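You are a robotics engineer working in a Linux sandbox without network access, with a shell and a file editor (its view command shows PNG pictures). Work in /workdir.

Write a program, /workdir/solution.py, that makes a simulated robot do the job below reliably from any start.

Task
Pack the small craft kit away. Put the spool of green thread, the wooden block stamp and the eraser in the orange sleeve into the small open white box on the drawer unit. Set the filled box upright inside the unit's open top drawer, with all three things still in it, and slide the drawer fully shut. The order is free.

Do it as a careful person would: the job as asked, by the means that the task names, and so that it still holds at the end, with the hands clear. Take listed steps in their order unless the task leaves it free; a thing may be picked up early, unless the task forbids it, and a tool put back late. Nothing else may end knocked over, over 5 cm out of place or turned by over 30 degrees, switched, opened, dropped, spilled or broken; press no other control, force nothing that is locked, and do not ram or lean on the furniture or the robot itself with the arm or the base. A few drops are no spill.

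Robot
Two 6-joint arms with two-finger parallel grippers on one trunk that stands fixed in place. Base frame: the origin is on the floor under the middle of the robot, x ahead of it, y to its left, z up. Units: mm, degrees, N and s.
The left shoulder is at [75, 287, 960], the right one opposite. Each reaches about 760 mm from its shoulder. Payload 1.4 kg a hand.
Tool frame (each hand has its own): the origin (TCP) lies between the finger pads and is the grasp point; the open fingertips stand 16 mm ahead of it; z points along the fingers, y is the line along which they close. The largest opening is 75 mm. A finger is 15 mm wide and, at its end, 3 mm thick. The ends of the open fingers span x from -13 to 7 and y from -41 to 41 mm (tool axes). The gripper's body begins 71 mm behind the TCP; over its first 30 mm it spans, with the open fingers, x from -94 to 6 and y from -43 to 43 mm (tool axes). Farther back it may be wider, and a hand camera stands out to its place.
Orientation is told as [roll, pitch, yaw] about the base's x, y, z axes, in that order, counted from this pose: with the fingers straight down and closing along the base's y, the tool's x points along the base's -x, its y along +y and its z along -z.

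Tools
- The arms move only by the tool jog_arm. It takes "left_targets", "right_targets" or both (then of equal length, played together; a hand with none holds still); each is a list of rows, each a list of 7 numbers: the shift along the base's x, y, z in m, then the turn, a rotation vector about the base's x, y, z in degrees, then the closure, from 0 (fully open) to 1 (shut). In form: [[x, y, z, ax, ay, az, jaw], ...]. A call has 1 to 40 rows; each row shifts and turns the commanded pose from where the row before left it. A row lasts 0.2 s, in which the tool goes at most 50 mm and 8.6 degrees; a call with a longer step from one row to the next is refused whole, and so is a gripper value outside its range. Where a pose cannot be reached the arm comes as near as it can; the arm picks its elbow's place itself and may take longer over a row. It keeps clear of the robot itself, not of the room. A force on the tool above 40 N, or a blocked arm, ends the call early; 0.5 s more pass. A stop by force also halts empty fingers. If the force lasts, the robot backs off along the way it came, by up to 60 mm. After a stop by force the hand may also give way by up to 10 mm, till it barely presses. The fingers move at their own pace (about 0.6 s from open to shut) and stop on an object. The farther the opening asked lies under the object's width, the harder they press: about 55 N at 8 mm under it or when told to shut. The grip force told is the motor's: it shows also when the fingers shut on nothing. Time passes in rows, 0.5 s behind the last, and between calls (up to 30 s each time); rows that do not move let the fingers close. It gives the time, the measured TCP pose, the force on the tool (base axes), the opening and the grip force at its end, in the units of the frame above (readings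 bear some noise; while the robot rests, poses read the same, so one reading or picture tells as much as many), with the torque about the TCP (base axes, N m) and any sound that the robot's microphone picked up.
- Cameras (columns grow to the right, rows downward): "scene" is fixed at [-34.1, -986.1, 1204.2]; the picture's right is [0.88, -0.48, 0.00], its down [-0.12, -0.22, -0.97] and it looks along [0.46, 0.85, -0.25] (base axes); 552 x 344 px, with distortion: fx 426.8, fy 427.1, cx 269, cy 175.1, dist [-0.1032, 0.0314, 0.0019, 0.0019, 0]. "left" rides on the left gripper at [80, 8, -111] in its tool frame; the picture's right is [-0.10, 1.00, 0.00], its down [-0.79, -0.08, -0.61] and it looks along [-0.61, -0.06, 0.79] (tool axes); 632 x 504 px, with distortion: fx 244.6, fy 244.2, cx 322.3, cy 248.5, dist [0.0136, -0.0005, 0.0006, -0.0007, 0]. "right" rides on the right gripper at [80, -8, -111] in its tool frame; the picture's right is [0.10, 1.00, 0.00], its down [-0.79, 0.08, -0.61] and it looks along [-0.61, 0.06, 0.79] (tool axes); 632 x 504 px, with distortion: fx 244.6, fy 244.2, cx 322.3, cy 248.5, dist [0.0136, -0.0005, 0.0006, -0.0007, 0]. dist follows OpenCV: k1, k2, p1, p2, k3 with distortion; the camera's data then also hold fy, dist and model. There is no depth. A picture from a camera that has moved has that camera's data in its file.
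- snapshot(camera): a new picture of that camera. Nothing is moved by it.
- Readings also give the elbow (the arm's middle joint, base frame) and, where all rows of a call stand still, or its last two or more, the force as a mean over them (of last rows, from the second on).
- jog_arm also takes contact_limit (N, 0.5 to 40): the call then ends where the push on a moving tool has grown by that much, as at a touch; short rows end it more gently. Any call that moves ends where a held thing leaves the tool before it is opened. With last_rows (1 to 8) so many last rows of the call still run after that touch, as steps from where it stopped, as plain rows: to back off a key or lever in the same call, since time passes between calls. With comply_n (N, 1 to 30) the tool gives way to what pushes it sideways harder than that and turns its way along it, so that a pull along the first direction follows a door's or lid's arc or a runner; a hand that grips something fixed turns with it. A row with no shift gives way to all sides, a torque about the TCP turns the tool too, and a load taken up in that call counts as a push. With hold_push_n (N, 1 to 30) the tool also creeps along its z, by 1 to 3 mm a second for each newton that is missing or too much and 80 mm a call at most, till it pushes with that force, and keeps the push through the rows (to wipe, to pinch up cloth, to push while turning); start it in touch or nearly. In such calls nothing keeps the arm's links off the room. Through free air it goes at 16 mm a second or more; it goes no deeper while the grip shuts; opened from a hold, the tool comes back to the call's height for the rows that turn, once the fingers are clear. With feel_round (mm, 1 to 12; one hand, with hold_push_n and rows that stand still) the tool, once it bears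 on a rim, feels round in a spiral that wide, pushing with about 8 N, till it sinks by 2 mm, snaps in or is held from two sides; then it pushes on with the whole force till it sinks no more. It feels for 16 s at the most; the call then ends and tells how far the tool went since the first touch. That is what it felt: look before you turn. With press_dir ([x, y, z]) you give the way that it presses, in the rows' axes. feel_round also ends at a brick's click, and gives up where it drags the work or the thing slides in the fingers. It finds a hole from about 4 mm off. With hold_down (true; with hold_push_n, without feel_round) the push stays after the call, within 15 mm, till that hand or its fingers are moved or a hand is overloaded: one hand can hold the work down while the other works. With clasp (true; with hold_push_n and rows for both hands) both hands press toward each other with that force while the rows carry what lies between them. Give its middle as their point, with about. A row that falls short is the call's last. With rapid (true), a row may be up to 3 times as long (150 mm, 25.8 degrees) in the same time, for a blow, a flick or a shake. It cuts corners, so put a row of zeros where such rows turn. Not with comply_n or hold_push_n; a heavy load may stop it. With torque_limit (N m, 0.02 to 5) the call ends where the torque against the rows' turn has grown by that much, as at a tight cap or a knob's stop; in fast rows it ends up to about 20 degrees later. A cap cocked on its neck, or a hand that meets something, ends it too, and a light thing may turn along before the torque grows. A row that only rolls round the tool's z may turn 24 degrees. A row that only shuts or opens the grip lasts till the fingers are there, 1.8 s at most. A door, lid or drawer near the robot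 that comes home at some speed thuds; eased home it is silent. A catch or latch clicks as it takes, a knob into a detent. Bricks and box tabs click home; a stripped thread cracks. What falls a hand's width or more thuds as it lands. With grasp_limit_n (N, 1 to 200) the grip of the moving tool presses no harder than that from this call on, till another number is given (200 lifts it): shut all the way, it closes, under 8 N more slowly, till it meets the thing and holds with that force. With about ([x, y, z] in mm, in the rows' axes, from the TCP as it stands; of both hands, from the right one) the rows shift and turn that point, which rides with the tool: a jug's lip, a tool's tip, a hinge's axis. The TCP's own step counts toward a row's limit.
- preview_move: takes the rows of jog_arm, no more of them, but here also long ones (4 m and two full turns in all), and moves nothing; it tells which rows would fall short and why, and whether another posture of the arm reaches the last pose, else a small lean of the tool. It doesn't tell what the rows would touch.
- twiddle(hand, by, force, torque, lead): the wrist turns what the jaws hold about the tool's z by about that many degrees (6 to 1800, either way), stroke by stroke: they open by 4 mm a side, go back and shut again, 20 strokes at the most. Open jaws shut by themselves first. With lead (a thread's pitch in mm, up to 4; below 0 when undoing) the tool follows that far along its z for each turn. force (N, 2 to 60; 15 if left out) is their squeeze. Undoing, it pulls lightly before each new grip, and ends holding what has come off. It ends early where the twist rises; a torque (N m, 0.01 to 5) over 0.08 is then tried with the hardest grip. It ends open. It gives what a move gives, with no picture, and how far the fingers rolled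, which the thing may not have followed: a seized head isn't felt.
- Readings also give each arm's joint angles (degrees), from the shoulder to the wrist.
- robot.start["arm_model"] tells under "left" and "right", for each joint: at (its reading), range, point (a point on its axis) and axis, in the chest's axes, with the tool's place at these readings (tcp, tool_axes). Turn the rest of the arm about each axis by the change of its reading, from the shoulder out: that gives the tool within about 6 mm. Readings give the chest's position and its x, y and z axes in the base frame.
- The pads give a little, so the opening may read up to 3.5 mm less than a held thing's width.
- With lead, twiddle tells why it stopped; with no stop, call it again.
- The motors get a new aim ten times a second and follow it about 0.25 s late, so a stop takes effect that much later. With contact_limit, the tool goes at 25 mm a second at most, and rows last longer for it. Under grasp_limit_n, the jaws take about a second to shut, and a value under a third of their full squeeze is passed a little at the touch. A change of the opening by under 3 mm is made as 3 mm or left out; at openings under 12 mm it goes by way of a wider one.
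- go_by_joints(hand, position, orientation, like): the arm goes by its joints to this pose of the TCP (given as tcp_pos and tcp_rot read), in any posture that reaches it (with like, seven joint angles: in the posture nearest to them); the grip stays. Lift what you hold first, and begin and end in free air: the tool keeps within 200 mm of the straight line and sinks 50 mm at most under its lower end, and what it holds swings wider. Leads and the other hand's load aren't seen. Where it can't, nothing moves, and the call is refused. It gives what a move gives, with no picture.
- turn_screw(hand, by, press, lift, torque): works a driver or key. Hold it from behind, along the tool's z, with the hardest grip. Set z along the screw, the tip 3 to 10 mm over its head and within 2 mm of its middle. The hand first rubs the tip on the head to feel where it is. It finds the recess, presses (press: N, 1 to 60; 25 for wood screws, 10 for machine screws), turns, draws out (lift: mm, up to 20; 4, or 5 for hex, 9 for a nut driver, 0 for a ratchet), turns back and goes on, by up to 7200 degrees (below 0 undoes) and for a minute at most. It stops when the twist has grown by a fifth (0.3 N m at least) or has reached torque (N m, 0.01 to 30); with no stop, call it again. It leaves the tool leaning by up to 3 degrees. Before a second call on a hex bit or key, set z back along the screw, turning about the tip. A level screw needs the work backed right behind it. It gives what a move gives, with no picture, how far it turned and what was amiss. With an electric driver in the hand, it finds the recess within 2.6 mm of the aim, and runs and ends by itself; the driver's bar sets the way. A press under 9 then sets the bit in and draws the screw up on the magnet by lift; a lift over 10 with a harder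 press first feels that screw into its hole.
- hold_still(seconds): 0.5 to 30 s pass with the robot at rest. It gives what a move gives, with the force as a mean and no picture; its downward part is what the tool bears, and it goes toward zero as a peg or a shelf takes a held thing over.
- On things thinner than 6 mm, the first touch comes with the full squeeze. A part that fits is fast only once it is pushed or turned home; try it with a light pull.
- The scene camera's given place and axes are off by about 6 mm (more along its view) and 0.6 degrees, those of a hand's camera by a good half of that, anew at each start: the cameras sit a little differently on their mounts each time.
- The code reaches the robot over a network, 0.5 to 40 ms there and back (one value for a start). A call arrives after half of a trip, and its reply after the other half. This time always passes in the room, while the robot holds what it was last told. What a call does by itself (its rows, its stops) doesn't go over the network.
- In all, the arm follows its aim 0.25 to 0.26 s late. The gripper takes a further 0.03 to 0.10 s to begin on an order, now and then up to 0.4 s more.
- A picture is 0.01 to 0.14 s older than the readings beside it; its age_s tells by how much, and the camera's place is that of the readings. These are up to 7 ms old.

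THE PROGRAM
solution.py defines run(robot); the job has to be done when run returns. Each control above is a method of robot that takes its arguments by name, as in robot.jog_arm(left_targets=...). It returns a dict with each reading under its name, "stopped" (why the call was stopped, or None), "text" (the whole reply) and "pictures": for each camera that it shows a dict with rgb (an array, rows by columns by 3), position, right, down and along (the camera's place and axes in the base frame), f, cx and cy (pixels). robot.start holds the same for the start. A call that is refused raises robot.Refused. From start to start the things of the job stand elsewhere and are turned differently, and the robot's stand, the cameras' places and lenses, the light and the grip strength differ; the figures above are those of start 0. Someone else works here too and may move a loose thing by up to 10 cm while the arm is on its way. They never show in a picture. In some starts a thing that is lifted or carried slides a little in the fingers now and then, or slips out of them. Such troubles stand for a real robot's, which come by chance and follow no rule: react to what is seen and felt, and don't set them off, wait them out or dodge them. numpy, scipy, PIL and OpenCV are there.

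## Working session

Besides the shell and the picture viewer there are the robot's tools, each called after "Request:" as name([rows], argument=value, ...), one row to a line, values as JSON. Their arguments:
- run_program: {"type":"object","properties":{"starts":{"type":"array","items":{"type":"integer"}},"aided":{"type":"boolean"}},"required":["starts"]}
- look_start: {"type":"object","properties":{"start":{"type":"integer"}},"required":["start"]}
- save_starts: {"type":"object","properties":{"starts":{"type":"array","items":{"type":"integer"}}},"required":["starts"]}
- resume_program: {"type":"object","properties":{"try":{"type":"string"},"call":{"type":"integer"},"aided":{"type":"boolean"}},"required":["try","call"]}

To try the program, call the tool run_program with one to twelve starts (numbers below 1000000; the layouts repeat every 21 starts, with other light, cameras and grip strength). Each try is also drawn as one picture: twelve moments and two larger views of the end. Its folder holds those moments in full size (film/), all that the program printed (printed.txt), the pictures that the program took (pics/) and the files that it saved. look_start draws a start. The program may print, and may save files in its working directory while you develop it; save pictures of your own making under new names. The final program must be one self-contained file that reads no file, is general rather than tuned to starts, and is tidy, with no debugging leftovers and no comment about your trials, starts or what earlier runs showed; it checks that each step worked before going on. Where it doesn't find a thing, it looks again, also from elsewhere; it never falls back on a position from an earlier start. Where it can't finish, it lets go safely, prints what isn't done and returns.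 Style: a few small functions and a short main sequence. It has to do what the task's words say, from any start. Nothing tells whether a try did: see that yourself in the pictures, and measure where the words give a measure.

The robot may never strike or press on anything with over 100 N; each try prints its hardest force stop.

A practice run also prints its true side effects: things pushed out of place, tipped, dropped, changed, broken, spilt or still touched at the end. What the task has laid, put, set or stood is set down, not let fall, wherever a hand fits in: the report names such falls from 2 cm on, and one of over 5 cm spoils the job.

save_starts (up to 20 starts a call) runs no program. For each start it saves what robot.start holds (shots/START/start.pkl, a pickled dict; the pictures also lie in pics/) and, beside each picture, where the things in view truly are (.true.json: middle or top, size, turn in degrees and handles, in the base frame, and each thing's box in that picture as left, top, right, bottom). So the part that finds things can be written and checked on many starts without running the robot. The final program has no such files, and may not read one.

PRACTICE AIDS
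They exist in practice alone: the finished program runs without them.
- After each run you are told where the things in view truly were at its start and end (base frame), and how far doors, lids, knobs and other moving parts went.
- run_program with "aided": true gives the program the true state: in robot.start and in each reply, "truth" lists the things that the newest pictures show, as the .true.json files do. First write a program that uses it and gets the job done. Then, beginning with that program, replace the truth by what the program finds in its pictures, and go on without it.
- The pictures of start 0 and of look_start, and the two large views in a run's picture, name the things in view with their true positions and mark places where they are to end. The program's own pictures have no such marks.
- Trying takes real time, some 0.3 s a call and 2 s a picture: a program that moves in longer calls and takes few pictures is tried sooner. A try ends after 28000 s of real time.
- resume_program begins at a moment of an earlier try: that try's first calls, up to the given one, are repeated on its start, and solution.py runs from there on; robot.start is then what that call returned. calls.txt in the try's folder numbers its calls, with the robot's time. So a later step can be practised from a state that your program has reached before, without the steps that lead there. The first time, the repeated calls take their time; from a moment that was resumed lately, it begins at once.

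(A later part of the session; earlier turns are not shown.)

```bash
cd /workdir && sed -n 420,830p solution.py
```

```text
# ---------------------------------------------------------------- the arms

SAFE_HEIGHT = 62                     # all that travels stays this far above the unit's top
PINCH = np.array([-2, 0, 6])         # the middle of the pads, in the tool's frame
LENS = np.array([80, 0, -111])       # and about where the camera is
EMPTY = 1.2                          # fingers that shut farther than this hold nothing
SAG, SLIDE = 10, 30                  # how far a soft arm may sink once it moves, and a load in the fingers
WIDE_DOUBT = np.repeat([11, 3.3], 3)  # of a hand's pose by the readings alone
UPPER_ARM, FOREARM = 264, 252.2
FROM_WRIST = (44, 0, 166.3)          # to the TCP, in the tool's frame
LONGEST = 510                        # from shoulder to wrist, just short of a straight arm
JOINT_MIDDLE, JOINT_RANGE = np.array([(0, 0, 0, 13.8, 0, 0), (150, 115, 150, 86, 70, 114)])
PLAY = np.array([.17, .7, .25, .33, .33, .22])       # how far friction keeps each joint behind its aim
FINGER = np.array([(16, -5, 5, 3), (0, -19, 7, 5.5), (-14, -36, 7, 8.5), (-30, -56, 7, 15),
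                   (-41, -94, 7, 20), (-55, -94, 7, 24), (-72, -94, 7, 23)])   # z, front, rear, thickness
OUTLINE = [[(5, -41.2, 16.5), (7, -42.3, -4.1), (7, -52.2, -32.1), (7, -60.8, -52)],
           [(5, 40.5, 16.2), (7, 44.9, -14.5), (7, 57.7, -44.8), (7, 60.4, -52.8), (7, 60.6, -69.7)],
           [(-2, -37.8, 16), (-19, -38.3, 0), (-56, -42.8, -30.3)],
           [(-2, 37.7, 16), (-19, 37.9, 0), (-52, 41.2, -27.4)],
           [(7, -16, -75.6), (7, 1, -75.6)], [(7, 7, -65.5), (7, 24, -65.5)],
           [(7, -59.9, -65.3), (7, -37.9, -80.1)],
           [(7, 59.5, -72.9), (7, 42.9, -85.3)]]       # of the open left hand, as its camera sees it


def hand(heading, tilt, place=(0, 0, 0), roll=0):
    """A tool pose whose fingers lean by tilt from straight down toward the heading."""
    lean = turned(np.multiply.outer(tilt, (0, -1, 0)))
    turn = (level(yaw=heading)[..., :3, :3] @ lean @ level(yaw=roll)[..., :3, :3]) * (-1, 1, -1)
    return rigid(turn, place)


def finger_points(gap, side):
    z, front, rear, thick = FINGER.T
    edges = [np.c_[x, side * (gap / 2 + t), z] for x in (front, rear) for t in (0 * thick, thick)]
    return np.concatenate([np.linspace(a, b, int(np.linalg.norm(b - a) / 10) + 1, endpoint=False)
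                           for edge in edges for a, b in zip(edge, edge[1:])])


def hand_balls(gap, side):
    """Balls (x, y, z, radius) that cover the hand, its camera and the wrist."""
    fingers = np.r_[finger_points(gap, 1), finger_points(gap, -1)]
    body = [(x, y, -76, 8) for x in (-90, -44, 3) for y in (-43, -15, 15, 43)]
    camera = [(x, 8 * side + y, z, 5) for x, z in [(72, -117), (88, -105), (84, -133), (100, -121)]
              for y in (-13, 0, 13)] + [(x, 0, -115, 12) for x in (10, 30, 50)]
    wrist = [(-44, 0, -110, 36), (-44, 0, -166, 55), (-44, 0, -240, 55)]
    return np.r_[np.c_[fingers, 0 * fingers[:, 0]], body, camera, wrist]


class Arm:
    """One arm. Its poses are true ones: the readings put right by what the last picture showed."""

    def __init__(self, robot, name, base):
        self.robot, self.name, self.base = robot, name, base
        self.side = 1 if name == "left" else -1
        self.shoulder = np.array([60., 300 * self.side, 960])
        self.foot = moved(base, self.shoulder[None])[0]
        self.error_turn, self.error_shift, self.sighted_at = np.eye(3), np.zeros(3), None
        self.jaw, self.mount, self.lead, self.trail = 0., None, np.zeros(6), []
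        self.load, self.grip, self.taken_at, self.clicked = None, None, None, False
        self.take(robot.start)

    def take(self, reply):
        turn = Rotation.from_euler("xyz", reply[self.name + "_tcp_rot"], degrees=True).as_matrix()
        self.reading = rigid(turn * (-1, 1, -1), reply[self.name + "_tcp_pos"])
        self.gap = reply[self.name + "_finger_gap"]

    def wrist(self, reading):
        return reading[..., :3, 3] - reading[..., :3, :3] @ FROM_WRIST - self.shoulder

    def error(self, reading):
        swing = level(yaw=bearing(self.wrist(reading)))[..., :3, :3]
        return swing @ self.error_turn @ np.swapaxes(swing, -1, -2)

    @property
    def pose(self):
        turn = self.error(self.reading) @ self.reading[:3, :3]
        return self.base @ rigid(turn, self.reading[:3, 3] + self.error_shift)

    def correct(self, pose):
        pose = inverse(self.base) @ pose
        swing = level(yaw=bearing(self.wrist(self.reading)))[:3, :3]
        self.error_turn = swing.T @ pose[:3, :3] @ self.reading[:3, :3].T @ swing
        self.error_shift, self.sighted_at = pose[:3, 3] - self.reading[:3, 3], self.reading

    def doubt(self):
        """How far the pose may be off, which grows with the way gone since the last picture."""
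        if self.sighted_at is None:
            return WIDE_DOUBT
        step = step_between(self.sighted_at, self.reading)
        way = min(np.linalg.norm(step[:3]) / 400 + np.linalg.norm(step[3:]) / 90, 1)
        return np.repeat([1.7 + 3.3 * way, .4 + way], 3)

    def reading_for(self, pose):
        pose = inverse(self.base) @ pose
        turn = np.swapaxes(self.error(pose), -1, -2) @ pose[..., :3, :3]
        return rigid(turn, pose[..., :3, 3] - self.error_shift)

    def joints(self, reading):
        """The six joint angles at these readings, and the distance from shoulder to wrist."""
        wrist = self.wrist(reading)
        local = level(yaw=-bearing(wrist))[..., :3, :3] @ reading[..., :3, :3]
        pitch = np.arctan2(local[..., 0, 2], local[..., 2, 2]) % (2 * np.pi)
        out = np.hypot(wrist[..., 0], wrist[..., 1]) - 20 - 74 * np.sin(pitch)
        up = wrist[..., 2] - 74 * np.cos(pitch)
        length = np.hypot(out, up)
        bend = np.arccos(np.clip((length ** 2 - UPPER_ARM ** 2 - FOREARM ** 2) / (2 * UPPER_ARM * FOREARM), -1, 1))
        lift = np.arctan2(out, up) - np.arctan2(FOREARM * np.sin(bend), UPPER_ARM + FOREARM * np.cos(bend))
        roll = np.arctan2(local[..., 1, 0], local[..., 1, 1])
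        angles = [lift, bend, pitch - lift - bend, -np.arcsin(local[..., 1, 2].clip(-1, 1)), roll]
        return np.stack([bearing(wrist), *np.degrees(angles)], -1), length

    def reading_at(self, angles):
        pitches = np.cumsum(angles[1:4])
        swing = turned((0, 0, angles[0]))
        turn = swing @ turned((0, pitches[2], 0)) @ turned((angles[4], 0, 0)) @ turned((0, 0, angles[5]))
        out, up = np.sin(np.radians([pitches, pitches + 90])) @ (UPPER_ARM, FOREARM, 74)
        return rigid(turn, self.shoulder + swing @ (20 + out, 0, up) + turn @ FROM_WRIST)

    def slack(self, pose):
        """How far within the arm's reach the poses are, roughly in mm."""
        angles, length = self.joints(self.reading_for(pose))
        return np.minimum(LONGEST - length, 3 * (JOINT_RANGE - abs(angles - JOINT_MIDDLE)).min(-1))

    def within_reach(self, pose):
        """The reading for a pose, drawn in toward the shoulder if it is too far out."""
        reading = self.reading_for(pose)
        for _ in range(3):
            out = self.wrist(reading) * (1, 1, 0)
            reading[:3, 3] -= out / np.linalg.norm(out) * max(self.joints(reading)[1] - LONGEST - 2, 0)
        return reading

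    def balls(self, gap=None):
        balls = hand_balls(self.gap if gap is None else gap, self.side)
        return balls if self.load is None else np.r_[balls, thing_balls(self.load, self.grip)]

    def load_set_down(self):
        """The pose that the load would take on a level floor, where it swivels between the pads."""
        return squared(self.pose @ self.grip, moved(self.pose, PINCH[None])[0])

    def raised(self, pose, balls=None):
        balls = self.balls() if balls is None else balls
        lowest = (pose[..., 2, :3] @ balls[:, :3].T - balls[:, 3]).min(-1) + pose[..., 2, 3]
        return level(z=np.maximum(SAFE_HEIGHT + SLIDE * (self.load is not None) - lowest, 0)) @ pose

    def jog(self, rows, **options):
        """Play rows of shifts and turns. Tells why it stopped, if it did."""
        self.trail += list(rows)
        for first in range(0, len(rows), 40):
            part = [[*map(float, row[:3] / 1000), *map(float, row[3:]), self.jaw] for row in rows[first:first + 40]]
            reply = self.robot.jog_arm(**{self.name + "_targets": part}, **options)
            self.take(reply)
            self.clicked |= "click" in reply["text"]
            if reply["stopped"]:
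                return reply["stopped"]

    def follow(self, poses, pace=26, **options):
        """Move through poses that lie close together, with each joint's aim led by its play in the way it turns."""
        way = np.array([self.reading] + [self.within_reach(pose) for pose in poses])
        angles = self.joints(way)[0]
        aims = [self.reading_at(angles[0] + self.lead)]
        for start, turn, step in zip(angles, np.diff(angles, axis=0), map(step_between, way, way[1:])):
            count = int(max(np.linalg.norm(step[:3]), 5 * np.linalg.norm(step[3:]), 6 * abs(turn).max()) / pace) + 1
            for k in range(1, count + 1):
                self.lead = np.clip(self.lead + 10 * turn / count, -PLAY, PLAY)
                aims.append(self.reading_at(start + turn * k / count + self.lead))
        return self.jog([step_between(a, b) for a, b in zip(aims, aims[1:])], **options)

    def go(self, poses, pace=26):
        stopped = self.follow(poses, pace if self.load is None else min(pace, 22))
        if stopped:
            raise Trouble(f"the {self.name} arm stopped: {stopped}")

    def settle(self, pose, close=2, tries=3):
        """The soft joints miss their aim, so ask again for what is missing."""
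        for _ in range(tries):
            step = step_between(self.reading, self.within_reach(pose))
            if np.linalg.norm(step * (1, 1, .6, 1, 1, 1)) > close:
                self.go([pose], 12)

    def upright_way(self, pose):
        rise = pose[2, 3] - self.pose[2, 3]
        return [level(z=-rise * k) @ pose for k in np.linspace(1, 0, int(abs(rise) / 20) + 2)[1:]]

    def lower(self, pose, spare=8):
        """Go straight down to a pose, or to a touch within spare of it; from an earlier touch, go back."""
        self.trail, lead = [], self.lead
        for most_by_friction in (np.inf, 20, 10):
            if 3 < self.pose[2, 3] - pose[2, 3] < most_by_friction:
                self.go(self.upright_way(pose), 9)
        if self.pose[2, 3] - pose[2, 3] > spare:
            self.jog(-np.array(self.trail[::-1]))
            self.lead = lead
            raise Trouble(f"something is in the {self.name} hand's way")

    def touch_down(self, pose, spare):
        """Lower a load, then take back what was asked for in vain, lest the hand spring as it lets go."""
        start = self.reading
        self.lower(pose, spare)
        strain = sum(self.trail) - step_between(start, self.reading)
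        if strain[2] < -15:
            self.jog(np.tile(-strain / 4, (3, 1)))

    def rise(self):
        top = self.raised(self.pose)
        for _ in range(3):
            if top[2, 3] > self.pose[2, 3] + 12:
                self.go(self.upright_way(level(z=SAG) @ top), 20)

    def travel(self, pose, close=4):
        """Go above a pose at a safe height. The hand swings round by way of pointing outward."""
        self.rise()
        ends, headings = [self.pose, self.raised(pose)], []
        for end in ends:
            outward = bearing(end[:3, 3] - self.foot)
            headings.append(wrapped(bearing(end[:3, 2] - end[:3, 0]) - outward))
            headings[-1] += wrapped(outward - bearing(self.base[:3, 0]))
        first, last = (rigid(level(yaw=-h)[:3, :3] @ e[:3, :3], e[:3, 3]) for e, h in zip(ends, headings))
        step, swing = step_between(first, last), headings[1] - headings[0]
        count = int(max(np.linalg.norm(step[:3]) / 20, (np.linalg.norm(step[3:]) + abs(swing)) / 4)) + 1
        way = [self.raised(nudged(nudged(first, step * k), (0, 0, 0, 0, 0, headings[0] + swing * k)))
               for k in np.linspace(0, 1, count + 1)[1:]]
        self.go([level(z=SAG) @ between for between in way[:-1]] + way[-1:])
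        self.settle(ends[1], close, 2)

    def park(self):
        x, y, _ = self.reading[:3, 3]
        if x > 420 or y * self.side < 240:
            self.travel(self.base @ hand(0, 0, (290, 280 * self.side, 1016)), 30)

    def open(self, gap):
        jaw = float(1 - min(gap, 75) / 75)
        if jaw != self.jaw:
            self.jaw = jaw
            self.jog(np.zeros((3, 6)))

    def rest(self):
        self.take(self.robot.hold_still(seconds=.5))

    def snapshot(self):
        """A picture taken at rest, with the hand masked out. The first one tells how the camera sits."""
        self.rest()
        picture = Picture(self.robot.snapshot(camera=self.name)["pictures"][self.name])
        if self.mount is None:
            self.mount = self.find_mount(picture)
        mask = np.zeros(picture.free.shape, np.uint8)
        palm = np.array(grid((-94, 7), (-47, 47), (-66, -95))).T
        fingers = [finger_points(self.gap, s) for s in (1, -1)]
        for part in [palm] + [f[keep] for f in fingers for keep in (f[:, 2] >= -14, f[:, 2] <= -14)]:
            picture.cover(mask, moved(inverse(self.mount), part))
        picture.free = cv2.dilate(mask, np.ones((7, 7))) == 0
        return picture

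    def find_mount(self, picture):
        outline = Body("hand", Shape(2.5), np.eye(4))
        for line in OUTLINE:
            line = np.array(line) * (1, self.side, 1)
            for a, b in zip(line, line[1:]):
                outline.shape.line(a, b, (1, 0, 0))

        def score(mounts, reach):
            return picture.edge_match(outline.shape.edges, inverse(mounts), np.eye(4), [], reach)[0].sum(1)

        doubt = np.array([4, 2.5, 4, .3, .3, .3])
        told = inverse(self.reading) @ picture.told
        tries = np.array([climb(score, told, doubt, (9, 7, 5, 4, 3, 2, 2, 1.5, 1.5)) for _ in range(3)])
        poses = [tries[score(tries, 1.2).argmax()], outline.pose]
        return refine(picture, np.eye(4), [outline], poses, poses, [doubt / 2, 0 * doubt])[0]


def thing_balls(thing, pose):
    x, y, z = thing.size / 2
    underside = np.array(grid(np.arange(12 - x, x - 8, 18), np.arange(12 - y, y - 8, 18), [-z])).T
    points = moved(pose, np.r_[thing.shape.edges[::3, :3], underside])
    return np.c_[points, 0 * points[:, 0]]


# ---------------------------------------------------------------- what is where

def pick_best(score, poses, doubt, reaches, count):
    """Climb from the best few poses that lie apart, and return the best result."""
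    value = np.concatenate([score(poses[k:k + 3000], reaches[0]) for k in range(0, len(poses), 3000)])
    found = []
    while len(found) < count and np.isfinite(value.max()):
        start = poses[value.argmax()]
        found.append(climb(score, start, doubt, reaches, 150))
        apart = np.linalg.norm(poses[:, :3, 3] - start[:3, 3], axis=1) / doubt[0]
        value[apart + np.linalg.norm(poses[:, :3, 0] - start[:3, 0], axis=1) * 57 / doubt[5] < 4] = -np.inf
    return found[score(np.array(found), reaches[-1]).argmax()]


class Kit:
    """The unit, its drawer, the four things and the arms, kept up to date by pictures."""

    def __init__(self, robot):
        self.robot = robot
        self.unit, self.drawer = Body("unit", make_unit(), np.eye(4)), Body("drawer", make_drawer())
        flat, on_side = (0, 0, 0), (90, 0, 0)
        self.box = Body("box", make_box(), None, BLUISH, [flat])
        self.stamp = Body("stamp", make_stamp(), None, WOOD, [flat, on_side, (180, 0, 0), (0, 90, 0)])
        self.eraser = Body("eraser", make_eraser(), None, ORANGE, [flat, on_side])
        self.spool = Body("spool", make_spool(), None, GREEN, [flat, on_side])
        self.items = [self.stamp, self.eraser, self.spool]
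        self.things = [self.box] + self.items
        self.arms, self.room, self.busy = [], [], None
        self.tried, self.fallen = [], []    # the grasps made so far, and what slipped from the fingers

    def find_unit(self):
        """Search a scene picture for the unit and its open drawer. Tells whether they were found."""
        picture = Picture(self.robot.snapshot(camera="scene")["pictures"]["scene"])
        unit, drawer = self.unit.shape, self.drawer.shape

        def score(poses, reach, stride=1):
            total = 0
            for shape, at in (unit, poses), (drawer, poses @ self.drawer.pose):
                match, seen, _ = picture.edge_match(shape.edges[::stride], at, picture.told, [], reach)
                total = total + (match - .15 * seen).sum(1)
            return total

        self.drawer.pose = level(-240)
        x, y, yaw = grid(np.arange(330, 720, 14), np.arange(-500, 550, 14), np.arange(-60, 61, 5))
        poses = level(x, y, TOP_HEIGHT, yaw)
        rough = np.concatenate([score(poses[k:k + 3000], 3.5, 6) for k in range(0, len(poses), 3000)])
        likely = poses[np.argsort(-rough)[:400]]
        pose = pick_best(score, likely, (12, 12, 8, .4, .4, 3), (4, 3, 3, 2, 2, 1.5, 1.2, 1), 5)
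        if score(pose[None], 1)[0] < 65:
            return False
        base = inverse(level(*pose[:2, 3], TOP_HEIGHT, bearing(pose[:3, 0])))
        self.arms = [Arm(self.robot, name, base) for name in ("left", "right")]
        self.room = [Body("robot", Shape(1, [(-200, -430, 0), (164, 430, 922)]), base),
                     Body("desk and wall", Shape(1, [(-300, -900, -780), (600, -215, -15)],
                                                 [(-300, -900, -780), (600, -275, 120)],
                                                 [(-400, 400, -780), (600, 900, 900)]), np.eye(4))]
        eye = inverse(pose) @ picture.told
        self.drawer.pose = level(-self.find_opening(picture, eye, np.arange(150, 340, 2)))
        self.read_things(picture, eye, self.things)
        return True

    def find_opening(self, picture, eye, openings):
        screens = screens_of(self.drawer, [self.unit])
        match, seen, _ = picture.edge_match(self.drawer.shape.edges, level(-openings), eye, screens, 1.5)
        across = self.drawer.shape.edges[:, 3] == 0
        value = (match - .3 * seen)[:, across].sum(1) + 8 * (abs(openings + self.drawer.pose[0, 3]) < 10)
        return openings[value.argmax()]

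    def placed(self, *without):
        return [b for b in [self.unit, self.drawer] + self.things if b.pose is not None and b not in without]

    def near_arm(self, body):
        place = np.zeros(2) if body.pose is None else body.pose[:2, 3]
        return min(self.arms, key=lambda arm: np.hypot(*(arm.foot[:2] - place)))

    def loose(self):
        return [item for item in self.items if item.pose is not None and item.inside is None]

    def missing(self):
        return [thing.name for thing in self.things if thing.pose is None]

    def stowed(self):
        return self.box.bottom() < DRAWER_FLOOR + 10

    def with_contents(self, thing):
        return [thing] + (self.packed() if thing is self.box else [])

    def packed(self):
        return [item for item in self.items if item.inside is not None]

    def covered(self, item):
        """Whether an item lies in the box with another one on top of it."""
        offsets = [(other.inside - item.inside)[:3, 3] for other in self.packed() if item.inside is not None]
        return any(z > 12 and np.hypot(x, y) < 20 for x, y, z in offsets)

    def shift(self, thing, pose):
        """Believe a thing to be at a new pose, or None for unknown; what is in the box goes with it."""
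        thing.pose, thing.inside = pose, None
        thing.facing = thing.facing if pose is None else pose[:3, 0]
        if thing is not self.box and pose is not None and self.box.pose is not None:
            inside = inverse(self.box.pose) @ pose
            if (abs(inside[:3, 3]) < (60, 45, 22)).all():
                inside[2, 3] = max(inside[2, 3], BOX_FLOOR - BOX_RIM / 2 + thing.height(inside) / 2)
                thing.inside = inside
        for item in self.packed():
            item.pose = None if self.box.pose is None else self.box.pose @ item.inside

    def quality(self, picture, eye, thing, pose, screens):
        """How well edges and colours agree with a pose (0 to 1), and what share of it is in view."""
        match, seen, facing = picture.edge_match(thing.shape.edges, pose[None], eye, screens, 1.5)
        colour, shown, _ = picture.colour_match(thing.shape.spots, pose[None], eye, screens)
        edges, kinds = match.sum() / (seen.sum() + 3), thing.shape.spots[:, 6]
        parts = [colour[0, shown[0] & (kinds == kind)] for kind in (GREEN, ORANGE, WOOD)]
        colour = min([(part.sum() + 1) / (len(part) + 2) for part in parts if len(part) > 2], default=edges - .1)
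        return edges, colour, seen.sum() / max(facing.sum(), 1)

    def search(self, picture, eye, thing, score):
        """Try the thing wherever its colour shows on the top, in the drawer or in the box."""
        floors = [(level(210), 212, 203), (self.drawer.pose @ level(200, 0, DRAWER_FLOOR), 172, 152)]
        if thing is not self.box and self.box.pose is not None:
            layers = [(self.box.pose @ level(z=z - 19.5), 56, 41) for z in (0, 12, 27)]
            floors = layers + floors if thing.inside is None else layers
        rays, poses = picture.rays(thing.colour) @ eye[:3, :3].T, []
        for floor, length, width in floors:
            for rest in thing.rests:
                span = (floor[2, 3] + rest[2, 3] - eye[2, 3]) / rays[:, 2]
                points = moved(inverse(floor), (eye[:3, 3] + rays * span[:, None])[span > 0])
                points = points[(abs(points[:, :2]) < (length, width)).all(1)]
                if len(points) >= 3 and eye[2, 3] > floor[2, 3] + 2 * rest[2, 3] + 15:
                    count = min(40 * len(points), 1500 if rest is thing.rests[0] else 600)
                    x, y = (points[RNG.integers(len(points), size=count), :2] + RNG.normal(0, 4, (count, 2))).T
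                    poses.append(floor @ level(x, y, 0, RNG.uniform(0, 360, count)) @ rest)
        if poses:
            spread = thing.size.max() / 9
```

```bash
cd /workdir && sed -n 830,1200p solution.py
```

```text
            spread = thing.size.max() / 9
            pose = pick_best(score, np.concatenate(poses), (spread, spread, 0, 0, 0, 15), (4, 3, 2, 2, 1.5, 1.5), 3)
            for floor, length, width in floors:
                if (abs((inverse(floor) @ pose)[:3, 3]) < (length, width, 30)).all():
                    return self.fit(thing, score, pose)

    def fit(self, thing, score, pose):
        """The best pose near this one. The eraser's sleeve looks the same end for end, so both are tried."""
        starts = [pose] + [pose @ level(-23, yaw=180)] * (thing is self.eraser and thing.inside is None)
        poses = np.array([climb(score, start, (4, 4, 0, 0, 0, 4), (4, 3, 2, 1.5, 1.5), 120) for start in starts])
        return poses[(score(poses, 1.5) - 4 * np.arange(len(poses))).argmax()]

    def read_thing(self, picture, eye, thing):
        """Check a thing where it is believed to be; unless it clearly is there, look for it."""
        screens = screens_of(thing, self.placed(*self.with_contents(thing)))
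        pose, (edges, colour, share), thing.seen = thing.pose, (0, 0, 1), 0

        def score(poses, reach):
            usual = poses[:, 2, 2] > .9
            return picture.score(thing.shape, poses, eye, screens, reach) * np.where(usual, 1, .85)

        if pose is not None:
            _, first_colour, first_share = self.quality(picture, eye, thing, pose, screens)
            behind_wall = thing.inside is not None and eye[2, 3] < self.box.bottom() + BOX_RIM + 25
            if first_share < .25 or behind_wall or self.covered(thing):
                return
            pose = self.fit(thing, score, pose)
            edges, colour, share = self.quality(picture, eye, thing, pose, screens)
            in_shade = thing.inside is not None and edges > .65 and share > .5
            thing.seen = share * (min(edges, colour) > .42 and edges + colour > 1.05 and share > .25 or in_shade)
        if (min(edges, colour) < .6 or thing.doubt == ROUGH) and (share > .5 or not thing.seen):
            other = self.search(picture, eye, thing, score)
            if other is not None and (pose is None or np.diff(score(np.array([pose, other]), 1.5))[0] > 4):
                new_edges, new_colour, new_share = self.quality(picture, eye, thing, other, screens)
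                if min(new_edges, new_colour) > .52 and new_share > (.65 if thing is self.box else .45):
                    pose, thing.seen, thing.doubt = other, new_share, ROUGH
        if thing.seen:
            if thing is not self.eraser and pose[:3, 0] @ thing.facing < 0:
                pose = nudged(pose, (0, 0, 0, 0, 0, 180))
            self.shift(thing, pose)
        elif thing.pose is not None and first_share > .5 and max(first_colour, colour) < .3:
            if eye[2, 3] > thing.bottom() + thing.height() and (thing.inside is None or edges < .45):
                self.shift(thing, None)

    def read_things(self, picture, eye, things):
        x, y = grid(np.arange(10, 420, 15), np.arange(-175, 176, 15))
        white = np.r_[np.c_[x, y, 0 * x], moved(self.drawer.pose, np.c_[x / 2 + 30, y * .8, 0 * x + DRAWER_FLOOR])]
        for blocks, pose in screens_of(self.room[0], self.placed()):
            white = white[~hidden(moved(inverse(pose), white)[None], (inverse(pose) @ eye)[None, :3, 3], blocks)[0]]
        picture.balance(moved(inverse(eye), white))
        for thing in things:
            self.read_thing(picture, eye, thing)

    def locate_hand(self, picture, arm, bodies):
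        """The tool's pose at which the edges of the resting bodies fall on those of the picture."""
        tool, edges = arm.pose, []
        for body in bodies:
            seen = picture.view(body.shape.edges, body.pose[None], tool @ arm.mount, screens_of(body, bodies))[3]
            part = body.shape.edges[seen[0]][::1 if body.colour is None else 2]
            ways = (part[:, 3:12].reshape(-1, 3) @ body.pose[:3, :3].T).reshape(-1, 9)
            edges.append(np.c_[moved(body.pose, part[:, :3]), ways, part[:, 12]])

        def score(tools, reach, chance=.3):
            match, seen, _ = picture.edge_match(np.concatenate(edges), inverse(tools @ arm.mount), np.eye(4), [], reach)
            return (match - chance * seen).sum(1)

        doubt = arm.doubt()
        tries = [climb(score, tool, doubt, (6, 5, 4, 3, 2, 2, 1.5, 1.5), 300) for _ in range(2)]
        if arm.sighted_at is None or score(np.array(tries), 1.5, .5).max() < 0:
            wide = [climb(score, tool, WIDE_DOUBT, (12, 10, 8, 6, 5, 4, 3, 3, 2, 2, 1.5, 1.5), 300) for _ in range(4)]
            if score(np.array(wide), 1.5).max() > score(np.array(tries), 1.5).max() + 10:
                tries, doubt = wide, WIDE_DOUBT
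        return tries[score(np.array(tries), 1.5).argmax()], doubt

    def read_grip(self, picture, arm):
        """Find how the load lies in the fingers, and mask it out."""
        thing = arm.load
        screens = screens_of(thing, []) + [(body.shape.blocks, inverse(arm.pose) @ body.pose)
                                           for body in self.placed(*self.with_contents(thing))]
        from_pads = level(*-PINCH) @ arm.grip

        def score(pads, reach):
            grips = pads @ from_pads
            slide = np.linalg.norm(pads[:, :3, 3] - PINCH, axis=1)
            upward = np.maximum((grips - arm.grip)[:, :3, 3] @ arm.pose[2, :3] - 2, 0)
            return picture.score(thing.shape, grips, arm.mount, screens, reach) - .5 * slide - 2 * upward

        held = climb(score, level(*PINCH), (1.3, 1.3, 1.3, 1.5, 1, 1.5), (4, 3, 2, 2, 1.5, 1.2), 200)
        slides = nudged(level(*PINCH), RNG.normal(0, (11, 0, 11, 0, 35, 0), (3000, 6)))
        slid = pick_best(score, slides, (3, 2, 3, 2.5, 5, 2.5), (5, 4, 3, 2, 2, 1.5, 1.5, 1.2), 5)
        scores = score(np.array([held, slid]), 1.5)
        grip = (slid if scores[1] > 1.3 * scores[0] + 6 else held) @ from_pads
        edges, colour, share = self.quality(picture, arm.mount, thing, grip, screens)
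        thing.seen = min(edges, colour) > .4 and share > .2
        if thing.seen:
            arm.grip = grip
        mask = np.zeros(picture.free.shape, np.uint8)
        picture.cover(mask, moved(inverse(arm.mount) @ arm.grip, thing.shape.edges[:, :3]))
        picture.free &= cv2.dilate(mask, np.ones((5, 5))) == 0

    def look(self, arm):
        """Take a picture with this hand, and put its pose and all that is in view right."""
        picture, carried = arm.snapshot(), []
        if arm.load is not None:
            carried = self.with_contents(arm.load)
            picture.balance(np.zeros((0, 3)))
            self.read_grip(picture, arm)
        priors = {body: body.pose for body in self.placed(*carried)}
        insides = {item: item.inside for item in self.packed()}
        tool, doubt = self.locate_hand(picture, arm, [b for b in priors if b.colour is None or b.doubt < ROUGH])
        if carried:
            self.shift(arm.load, tool @ arm.grip)
        resting = [thing for thing in self.things if thing not in carried]
        self.read_things(picture, tool @ arm.mount, resting)
        if self.box.seen:
            priors.update({item: self.box.pose @ insides[item] for item in self.packed() if item in insides})
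        seen = [thing for thing in resting if thing.seen]
        bodies = [self.unit, self.drawer] + seen
        expected = [priors[t] if t.doubt < ROUGH and t in priors else t.pose for t in seen]
        tool, _, self.drawer.pose, *poses = refine(
            picture, arm.mount, bodies, [tool] + [body.pose for body in bodies],
            [arm.pose, self.unit.pose, self.drawer.pose] + expected,
            [doubt, np.zeros(6), np.eye(6)[0]] + [t.doubt * np.array([1, 1, 0, 0, 0, 1]) for t in seen])
        arm.correct(tool)
        for thing, pose in zip(seen, poses):
            self.shift(thing, pose)
            if (thing.seen > .6 and thing in priors) or thing.doubt < ROUGH:
                thing.doubt = 2.5
        if carried:
            self.shift(arm.load, arm.pose @ arm.grip)
        return picture

# ---------------------------------------------------------------- planning

TIPS = np.array([(5, 0, 16), (-5, 0, 16), (7, 0, 13)])
ROOMY = 9                            # more clearance than this gains nothing
PUSH_START = 12                      # how far before the drawer's front a push begins
PRESS, DRAG = 12, 65                 # how far below a thing's top the fingers aim to drag it, and for how far
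ROLLS = (0, 45, -45, 90, -90)        # of the shut fingers when they push or drag
Grasp = namedtuple("Grasp", "value arm tool grip width gap")
Move = namedtuple("Move", "value clear grasp tool place")


def clearance(poses, balls, bodies, floor=-np.inf, sunk=ROOMY):
    """How far balls carried at these poses stay from the bodies. The floor counts as sunk."""
    out = np.full(len(poses), 50.)
    for body in bodies:
        local = np.float32(inverse(body.pose) @ poses)
        points = local[:, :3, :3] @ np.float32(balls[:, :3].T) + local[:, :3, 3:]
        for low, high in body.shape.blocks:
            if body.pose[2, 2] > .99 and body.pose[2, 3] + high[2] < floor + 2:
                low, high = low - (0, 0, sunk), high - (0, 0, sunk)
            away = abs(points - np.float32((low + high) / 2)[:, None]) - np.float32((high - low) / 2)[:, None]
            out = np.minimum(out, (away.max(1) - np.float32(balls[:, 3])).min(1))
    return out


def solid(thing):
    return Body(thing.name, Shape(1, [-thing.size / 2, thing.size / 2]), thing.pose)


def padded(arm, gap):
    """The hand's balls, with more margin round the parts that are far from the fingertips."""
    balls = hand_balls(gap, arm.side)
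    balls[:, 3] += 6 * (balls[:, 3] > 0)
    return balls


def reach_value(arm, poses, stretch=0):
    """Minus infinity where the arm cannot go to a pose and above it; else more for an easier pose."""
    slack = arm.slack(poses) + stretch
    keep = slack > 0
    above = arm.raised(poses[keep], hand_balls(30, arm.side)[::3])
    slack[keep] = np.minimum(slack[keep], arm.slack(above) + 16 + stretch)
    return np.where(slack > 0, .2 * np.minimum(slack, 15), -np.inf)


def holds(kit, thing):
    """Ways to pinch a thing: the middle of its upper edge, the closing direction, width and length."""
    top = thing.pose[:3, 3] + (0, 0, thing.height() / 2)
    axes = np.argsort(abs(thing.pose[2, :3]))[:2]
    if thing is kit.spool and 2 not in axes:
        return [(top, angle, 28, 0) for angle in range(0, 180, 12)]
    ways = [(thing.pose[:3, k], thing.size[k], thing.size[other]) for k, other in zip(axes, axes[::-1])]
    if thing is kit.box:
        return [(top + s * way * (width / 2 - 1.5), bearing(way), 3, length)
                for way, width, length in ways for s in (1, -1)]
    return [(top, bearing(way), width, length) for way, width, length in ways]


def grasp_clearance(kit, arm, thing, tools, gap, ignore=()):
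    balls = padded(arm, gap)
    between = (*PINCH, 0) + np.outer(np.linspace(-gap, gap, 11) / 2, (0, 1, 0, 0))
    clear = clearance(tools, np.r_[balls, between], kit.placed(thing, *ignore) + kit.room, thing.bottom())
    if thing is kit.box:
        return np.minimum(clear, clearance(tools, balls, [thing]))
    return clear if kit.box in ignore else np.minimum(clear, clearance(tools, balls[balls[:, 3] > 0], [solid(kit.box)]))


def grasps(kit, arm, thing, ignore=()):
    """A varied choice of good grasps. Fingers that close askew turn the thing square to them."""
    found = {}
    for top, closing, width, length in holds(kit, thing):
        span = max(length / 2 - 15, 0)
        skews = (0, 14, -14, 28, -28)[:1 if not length or width > 45 else 3 if thing is kit.box else 5]
        offsets = np.linspace(-span, span, 2 * int(span / 12 + .5) + 1)
        if thing in (kit.stamp, kit.eraser):            # by its very end, if it is too far for a better hold
            offsets = np.r_[offsets, length / 2 - 3, 3 - length / 2]
        heading, tilt, offset, depth, skew = grid(closing + np.array([90, -90]), np.arange(-20, 66, 5),
                                                  offsets, (15, 10), skews)
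        pinch = top + level(yaw=heading)[:, :3, 0] * offset[:, None] - np.outer(depth, UP)
        tools = hand(heading + skew, tilt)
        tools[:, :3, 3] = pinch - tools[:, :3, :3] @ PINCH
        lowest = thing.bottom() + .5 + 2 * ramp(tilt, 35, 60)
        tools[:, 2, 3] += np.maximum(lowest - moved(tools, TIPS)[..., 2].min(1), 0)
        value = reach_value(arm, tools) - .07 * abs(offset) - .03 * abs(tilt - 25) + .3 * depth \
            - .16 * abs(skew) - .25 * max(width - 40, 0) - 8 * (abs(offset) > span)
        for tried in kit.tried:
            value -= 4 * np.exp(-(np.linalg.norm((tools - tried)[:, :3] * (2, 2, 2, .04), axis=(1, 2))) ** 2)
        keep = np.flatnonzero(np.isfinite(value))
        keep = keep[np.argsort(-value[keep])[:500]]
        for play in (28, 16):
            gaps = np.minimum(width + play + .8 * abs(skew), 75)
            for gap in np.unique(gaps[keep]):
                part = keep[gaps[keep] == gap]
                for k, clear in zip(part, grasp_clearance(kit, arm, thing, tools[part], gap, ignore)):
                    key = (round((heading[k] + skew[k]) % 360 / 24), tilt[k] // 10, np.sign(offset[k]), *np.round(top))
                    worth = value[k] + min(clear, ROOMY) + .06 * play - 18
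                    if clear > 3 and (key not in found or worth > found[key].value):
                        square = turn_about(pinch[k], (0, 0, skew[k])) @ thing.pose
                        found[key] = Grasp(worth, arm, tools[k], inverse(tools[k]) @ square, width, gap)
    return sorted(found.values(), key=lambda grasp: -grasp.value)[:24]


def resting(thing):
    """The thing's present way of resting, as a pose over the origin with its length along x."""
    pose = squared(thing.pose, np.zeros(3))
    length = max(pose[:3, :3].T * thing.size[:, None], key=lambda way: np.hypot(*way[:2]))
    return level(z=thing.height(pose) / 2, yaw=-bearing(length)) @ rigid(pose[:3, :3], (0, 0, 0))


def spots(kit, thing, frame, xs, ys, turns, margin):
    """Poses of a thing on a grid of a level frame that keep a margin from all else, and how much more."""
    x, y, yaw = grid(xs, ys, turns)
    poses = frame @ level(x, y, 0, yaw) @ resting(thing)
    clear = clearance(poses, thing_balls(thing, np.eye(4)), kit.placed(*kit.with_contents(thing)), frame[2, 3], 100)
    return poses[clear > margin], clear[clear > margin] - margin


def in_box(kit, thing):
    """Places in the box, with their merits: on its floor, squarely on a flat item, or else anyhow on one."""
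    floor, half = kit.box.pose @ level(z=BOX_FLOOR - BOX_RIM / 2), resting(thing)[2, 3]
    anywhere = np.arange(-42, 43, 6), np.arange(-24, 25, 6), np.arange(0, 360, 15)
    poses, clear = spots(kit, thing, floor, *anywhere, 4)
    places = [(poses, np.minimum(clear - 4, 0) + .03 * abs((inverse(floor) @ poses)[:, 0, 3]))]
    for below in [item for item in kit.packed() if item not in (thing, kit.spool)]:
        height = below.bottom() + below.height() - floor[2, 3]
        if BOX_FLOOR + height + 2 * half < BOX_RIM + 1:
            on = level(*below.pose[:2, 3], floor[2, 3] + height, bearing(below.pose[:3, 0]))
            poses, clear = spots(kit, thing, on, (-4, 0, 4), (0,), np.arange(0, 360, 10), 4)
            places.append((poses, np.minimum(clear - 4, 0) - 1 - 3 * abs((inverse(on) @ poses)[:, 1, 0])))
        if BOX_FLOOR + height + half < BOX_RIM - 5:
            poses, clear = spots(kit, thing, level(z=height) @ floor, *anywhere, 4)
            aside = np.linalg.norm((poses - below.pose)[:, :2, 3], axis=1)
            places.append((poses, np.minimum(clear - 4, 0) - 8 - .012 * height * aside))
    return [np.concatenate(part) for part in zip(*places)]


def in_drawer(kit, thing):
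    xs, ys = np.arange(80, -kit.drawer.pose[0, 3] - 50, 12), np.arange(-90, 91, 15)
    poses, clear = spots(kit, thing, kit.drawer.pose @ level(z=DRAWER_FLOOR), xs, ys, np.arange(0, 360, 15), 12)
    return poses, .4 * np.minimum(clear - 20, 0)


def nearer(kit, thing):
    """Free places on the top, the better the nearer to the arms and the less in the way of other grasps."""
    edge = max(thing.size.max() / 2 + 8, 40)
    poses, clear = spots(kit, thing, np.eye(4), np.arange(edge, 230, 20), np.linspace(edge - 192, 192 - edge, 15),
                         np.arange(0, 360, 30), 12)
    arms = [kit.near_arm(t) for t in ([kit.box] if thing is not kit.box else kit.loose() or [thing])]
    ways = np.array([poses[:, :2, 3] - arm.foot[:2] for arm in arms])
    askew = abs(np.sin(np.radians(bearing(ways) - bearing(poses[:, :2, 0])))).mean(0) * (thing is not kit.spool)
    merit = .2 * np.minimum(clear - 25, 0) - .08 * np.maximum(np.linalg.norm(ways, axis=2).max(0) - 520, 0) - 4 * askew
    for item in kit.loose() if thing is kit.box else ():
        choice = [g for arm in kit.arms for g in grasps(kit, arm, item, [thing])[:12]]
        if choice:
            merit += np.max([np.where(room_beside(thing, poses, g.tool, padded(g.arm, g.gap)) > 8, g.value, -25)
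                             for g in choice], 0)
    return poses, merit


def room_beside(thing, poses, tool, balls):
    """The clearance between balls at a tool's pose and a thing, at each of its poses."""
    low = balls[:, :3] @ tool[2, :3] + tool[2, 3] - balls[:, 3] < 65
    return clearance(thing.pose @ inverse(poses) @ tool, balls[low], [solid(thing)])


def placings(kit, thing, grasp, poses, merit, most, stretch=0):
    """The moves that set a thing down at these places, or as far into the box as the hand fits."""
    tools = poses @ inverse(grasp.grip)
    merit = merit + reach_value(grasp.arm, tools, stretch) + grasp.value - ROOMY - 3
    keep = np.argsort(-merit - RNG.uniform(0, 6, len(merit)))[:min(most, np.isfinite(merit).sum())]
    floors, moves = np.round(poses[keep, 2, 3] - thing.height(poses[keep]) / 2), []
    others, balls = kit.placed(*kit.with_contents(thing)) + kit.room, padded(grasp.arm, grasp.width + 6)
    for floor in np.unique(floors):
        part = keep[floors == floor]
        for short in (0, 6, 12, 24, 36):
            lifted = level(z=short) @ tools[part]
            clears = clearance(lifted, balls, others, floor)
            moves += [Move(merit[k] + min(clear, ROOMY) - .5 * short - 15 * (short > 15), clear, grasp, tool, poses[k])
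                      for k, tool, clear in zip(part, lifted, clears) if clear > 2]
            if thing is kit.box or not 1 < floor - kit.box.bottom() < BOX_RIM or clears.max() > ROOMY:
                break
    return moves


def all_moves(kit, thing, where):
    """The ways to take a thing to one of the places, the best first and one for each place."""
    choice, best = [g for arm in kit.arms for g in grasps(kit, arm, thing)], {}
    places = where(kit, thing) if choice else None
    for most in (200, 1500):
        for move in (m for grasp in choice for m in placings(kit, thing, grasp, *places, most)):
            key = (*np.round(move.place[:3, 3]), round(bearing(move.tool[:3, 1]) / 20))
            if key not in best or move.value > best[key].value:
                best[key] = move
        if any(move.value > -12 for move in best.values()):
            break
    return sorted(best.values(), key=lambda move: -move.value)


def next_packing(kit, moves):
    """Of all items' moves into the box, the one that also leaves the best moves for the others."""
    best, best_value = (None, None), -np.inf
    for item in [item for item in moves if moves[item]]:
        firsts = moves[item][:400]
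        poses, value = np.array([m.place for m in firsts]), np.array([m.value for m in firsts])
        for other in [other for other in moves if other is not item]:
            after = np.full(len(poses), -25.)
            if moves[other] and other is kit.eraser and kit.stamp not in kit.packed():     # it can go on the stamp
                after[:] = min(moves[other][0].grasp.value - (3 if item is kit.stamp else 6), -1)
            for later in moves[other][:60] + moves[other][60::max(len(moves[other]) // 90, 1)]:
                balls = np.r_[padded(later.grasp.arm, later.grasp.width + 6), thing_balls(other, later.grasp.grip)]
                clear = room_beside(item, poses, later.tool, balls)
                cramped = np.minimum(clear - min(later.clear, ROOMY), 0)
                after = np.maximum(after, np.where(clear > 3, later.value + cramped, -25))
            value += after
        if value.max() > best_value:
            best, best_value = (item, firsts[value.argmax()]), value.max()
    return *best, best_value


def best_view(kit, arms, point, distance, steep):
    """An arm and a pose from which its camera sees a point well."""
    turn, tilt, far = grid(np.arange(-45, 46, 15), np.arange(-5, 56, 5), distance * np.array([.85, 1, 1.15]))
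    sights = LENS + np.outer(far, (-.2, 0, .98))
    patches = np.tile(point + 20 * np.r_[np.eye(3), -np.eye(3)[:2]], (len(far), 1, 1))
    views = []
    for arm in arms:
        poses = hand(bearing(point - arm.foot) + turn, tilt)
        poses[:, :3, 3] = point - (poses[:, :3, :3] @ sights[..., None])[..., 0]
        poses = arm.raised(poses)
        value = reach_value(arm, poses) - .15 * abs(tilt - steep) - .05 * abs(turn) - .02 * abs(far - distance)
        for body in kit.placed(*kit.items):
            frame = inverse(body.pose)
            value -= 3 * hidden(moved(frame, patches), moved(frame @ poses, LENS[None])[:, 0], body.shape.blocks).sum(1)
        value[clearance(poses, padded(arm, 75), kit.placed() + kit.room) < 10] = -np.inf
        views.append((value.max() + 3 * (arm is kit.busy), arm, poses[value.argmax()]))
    value, arm, pose = max(views, key=lambda view: view[0])
    return (arm, pose) if np.isfinite(value) else None
```

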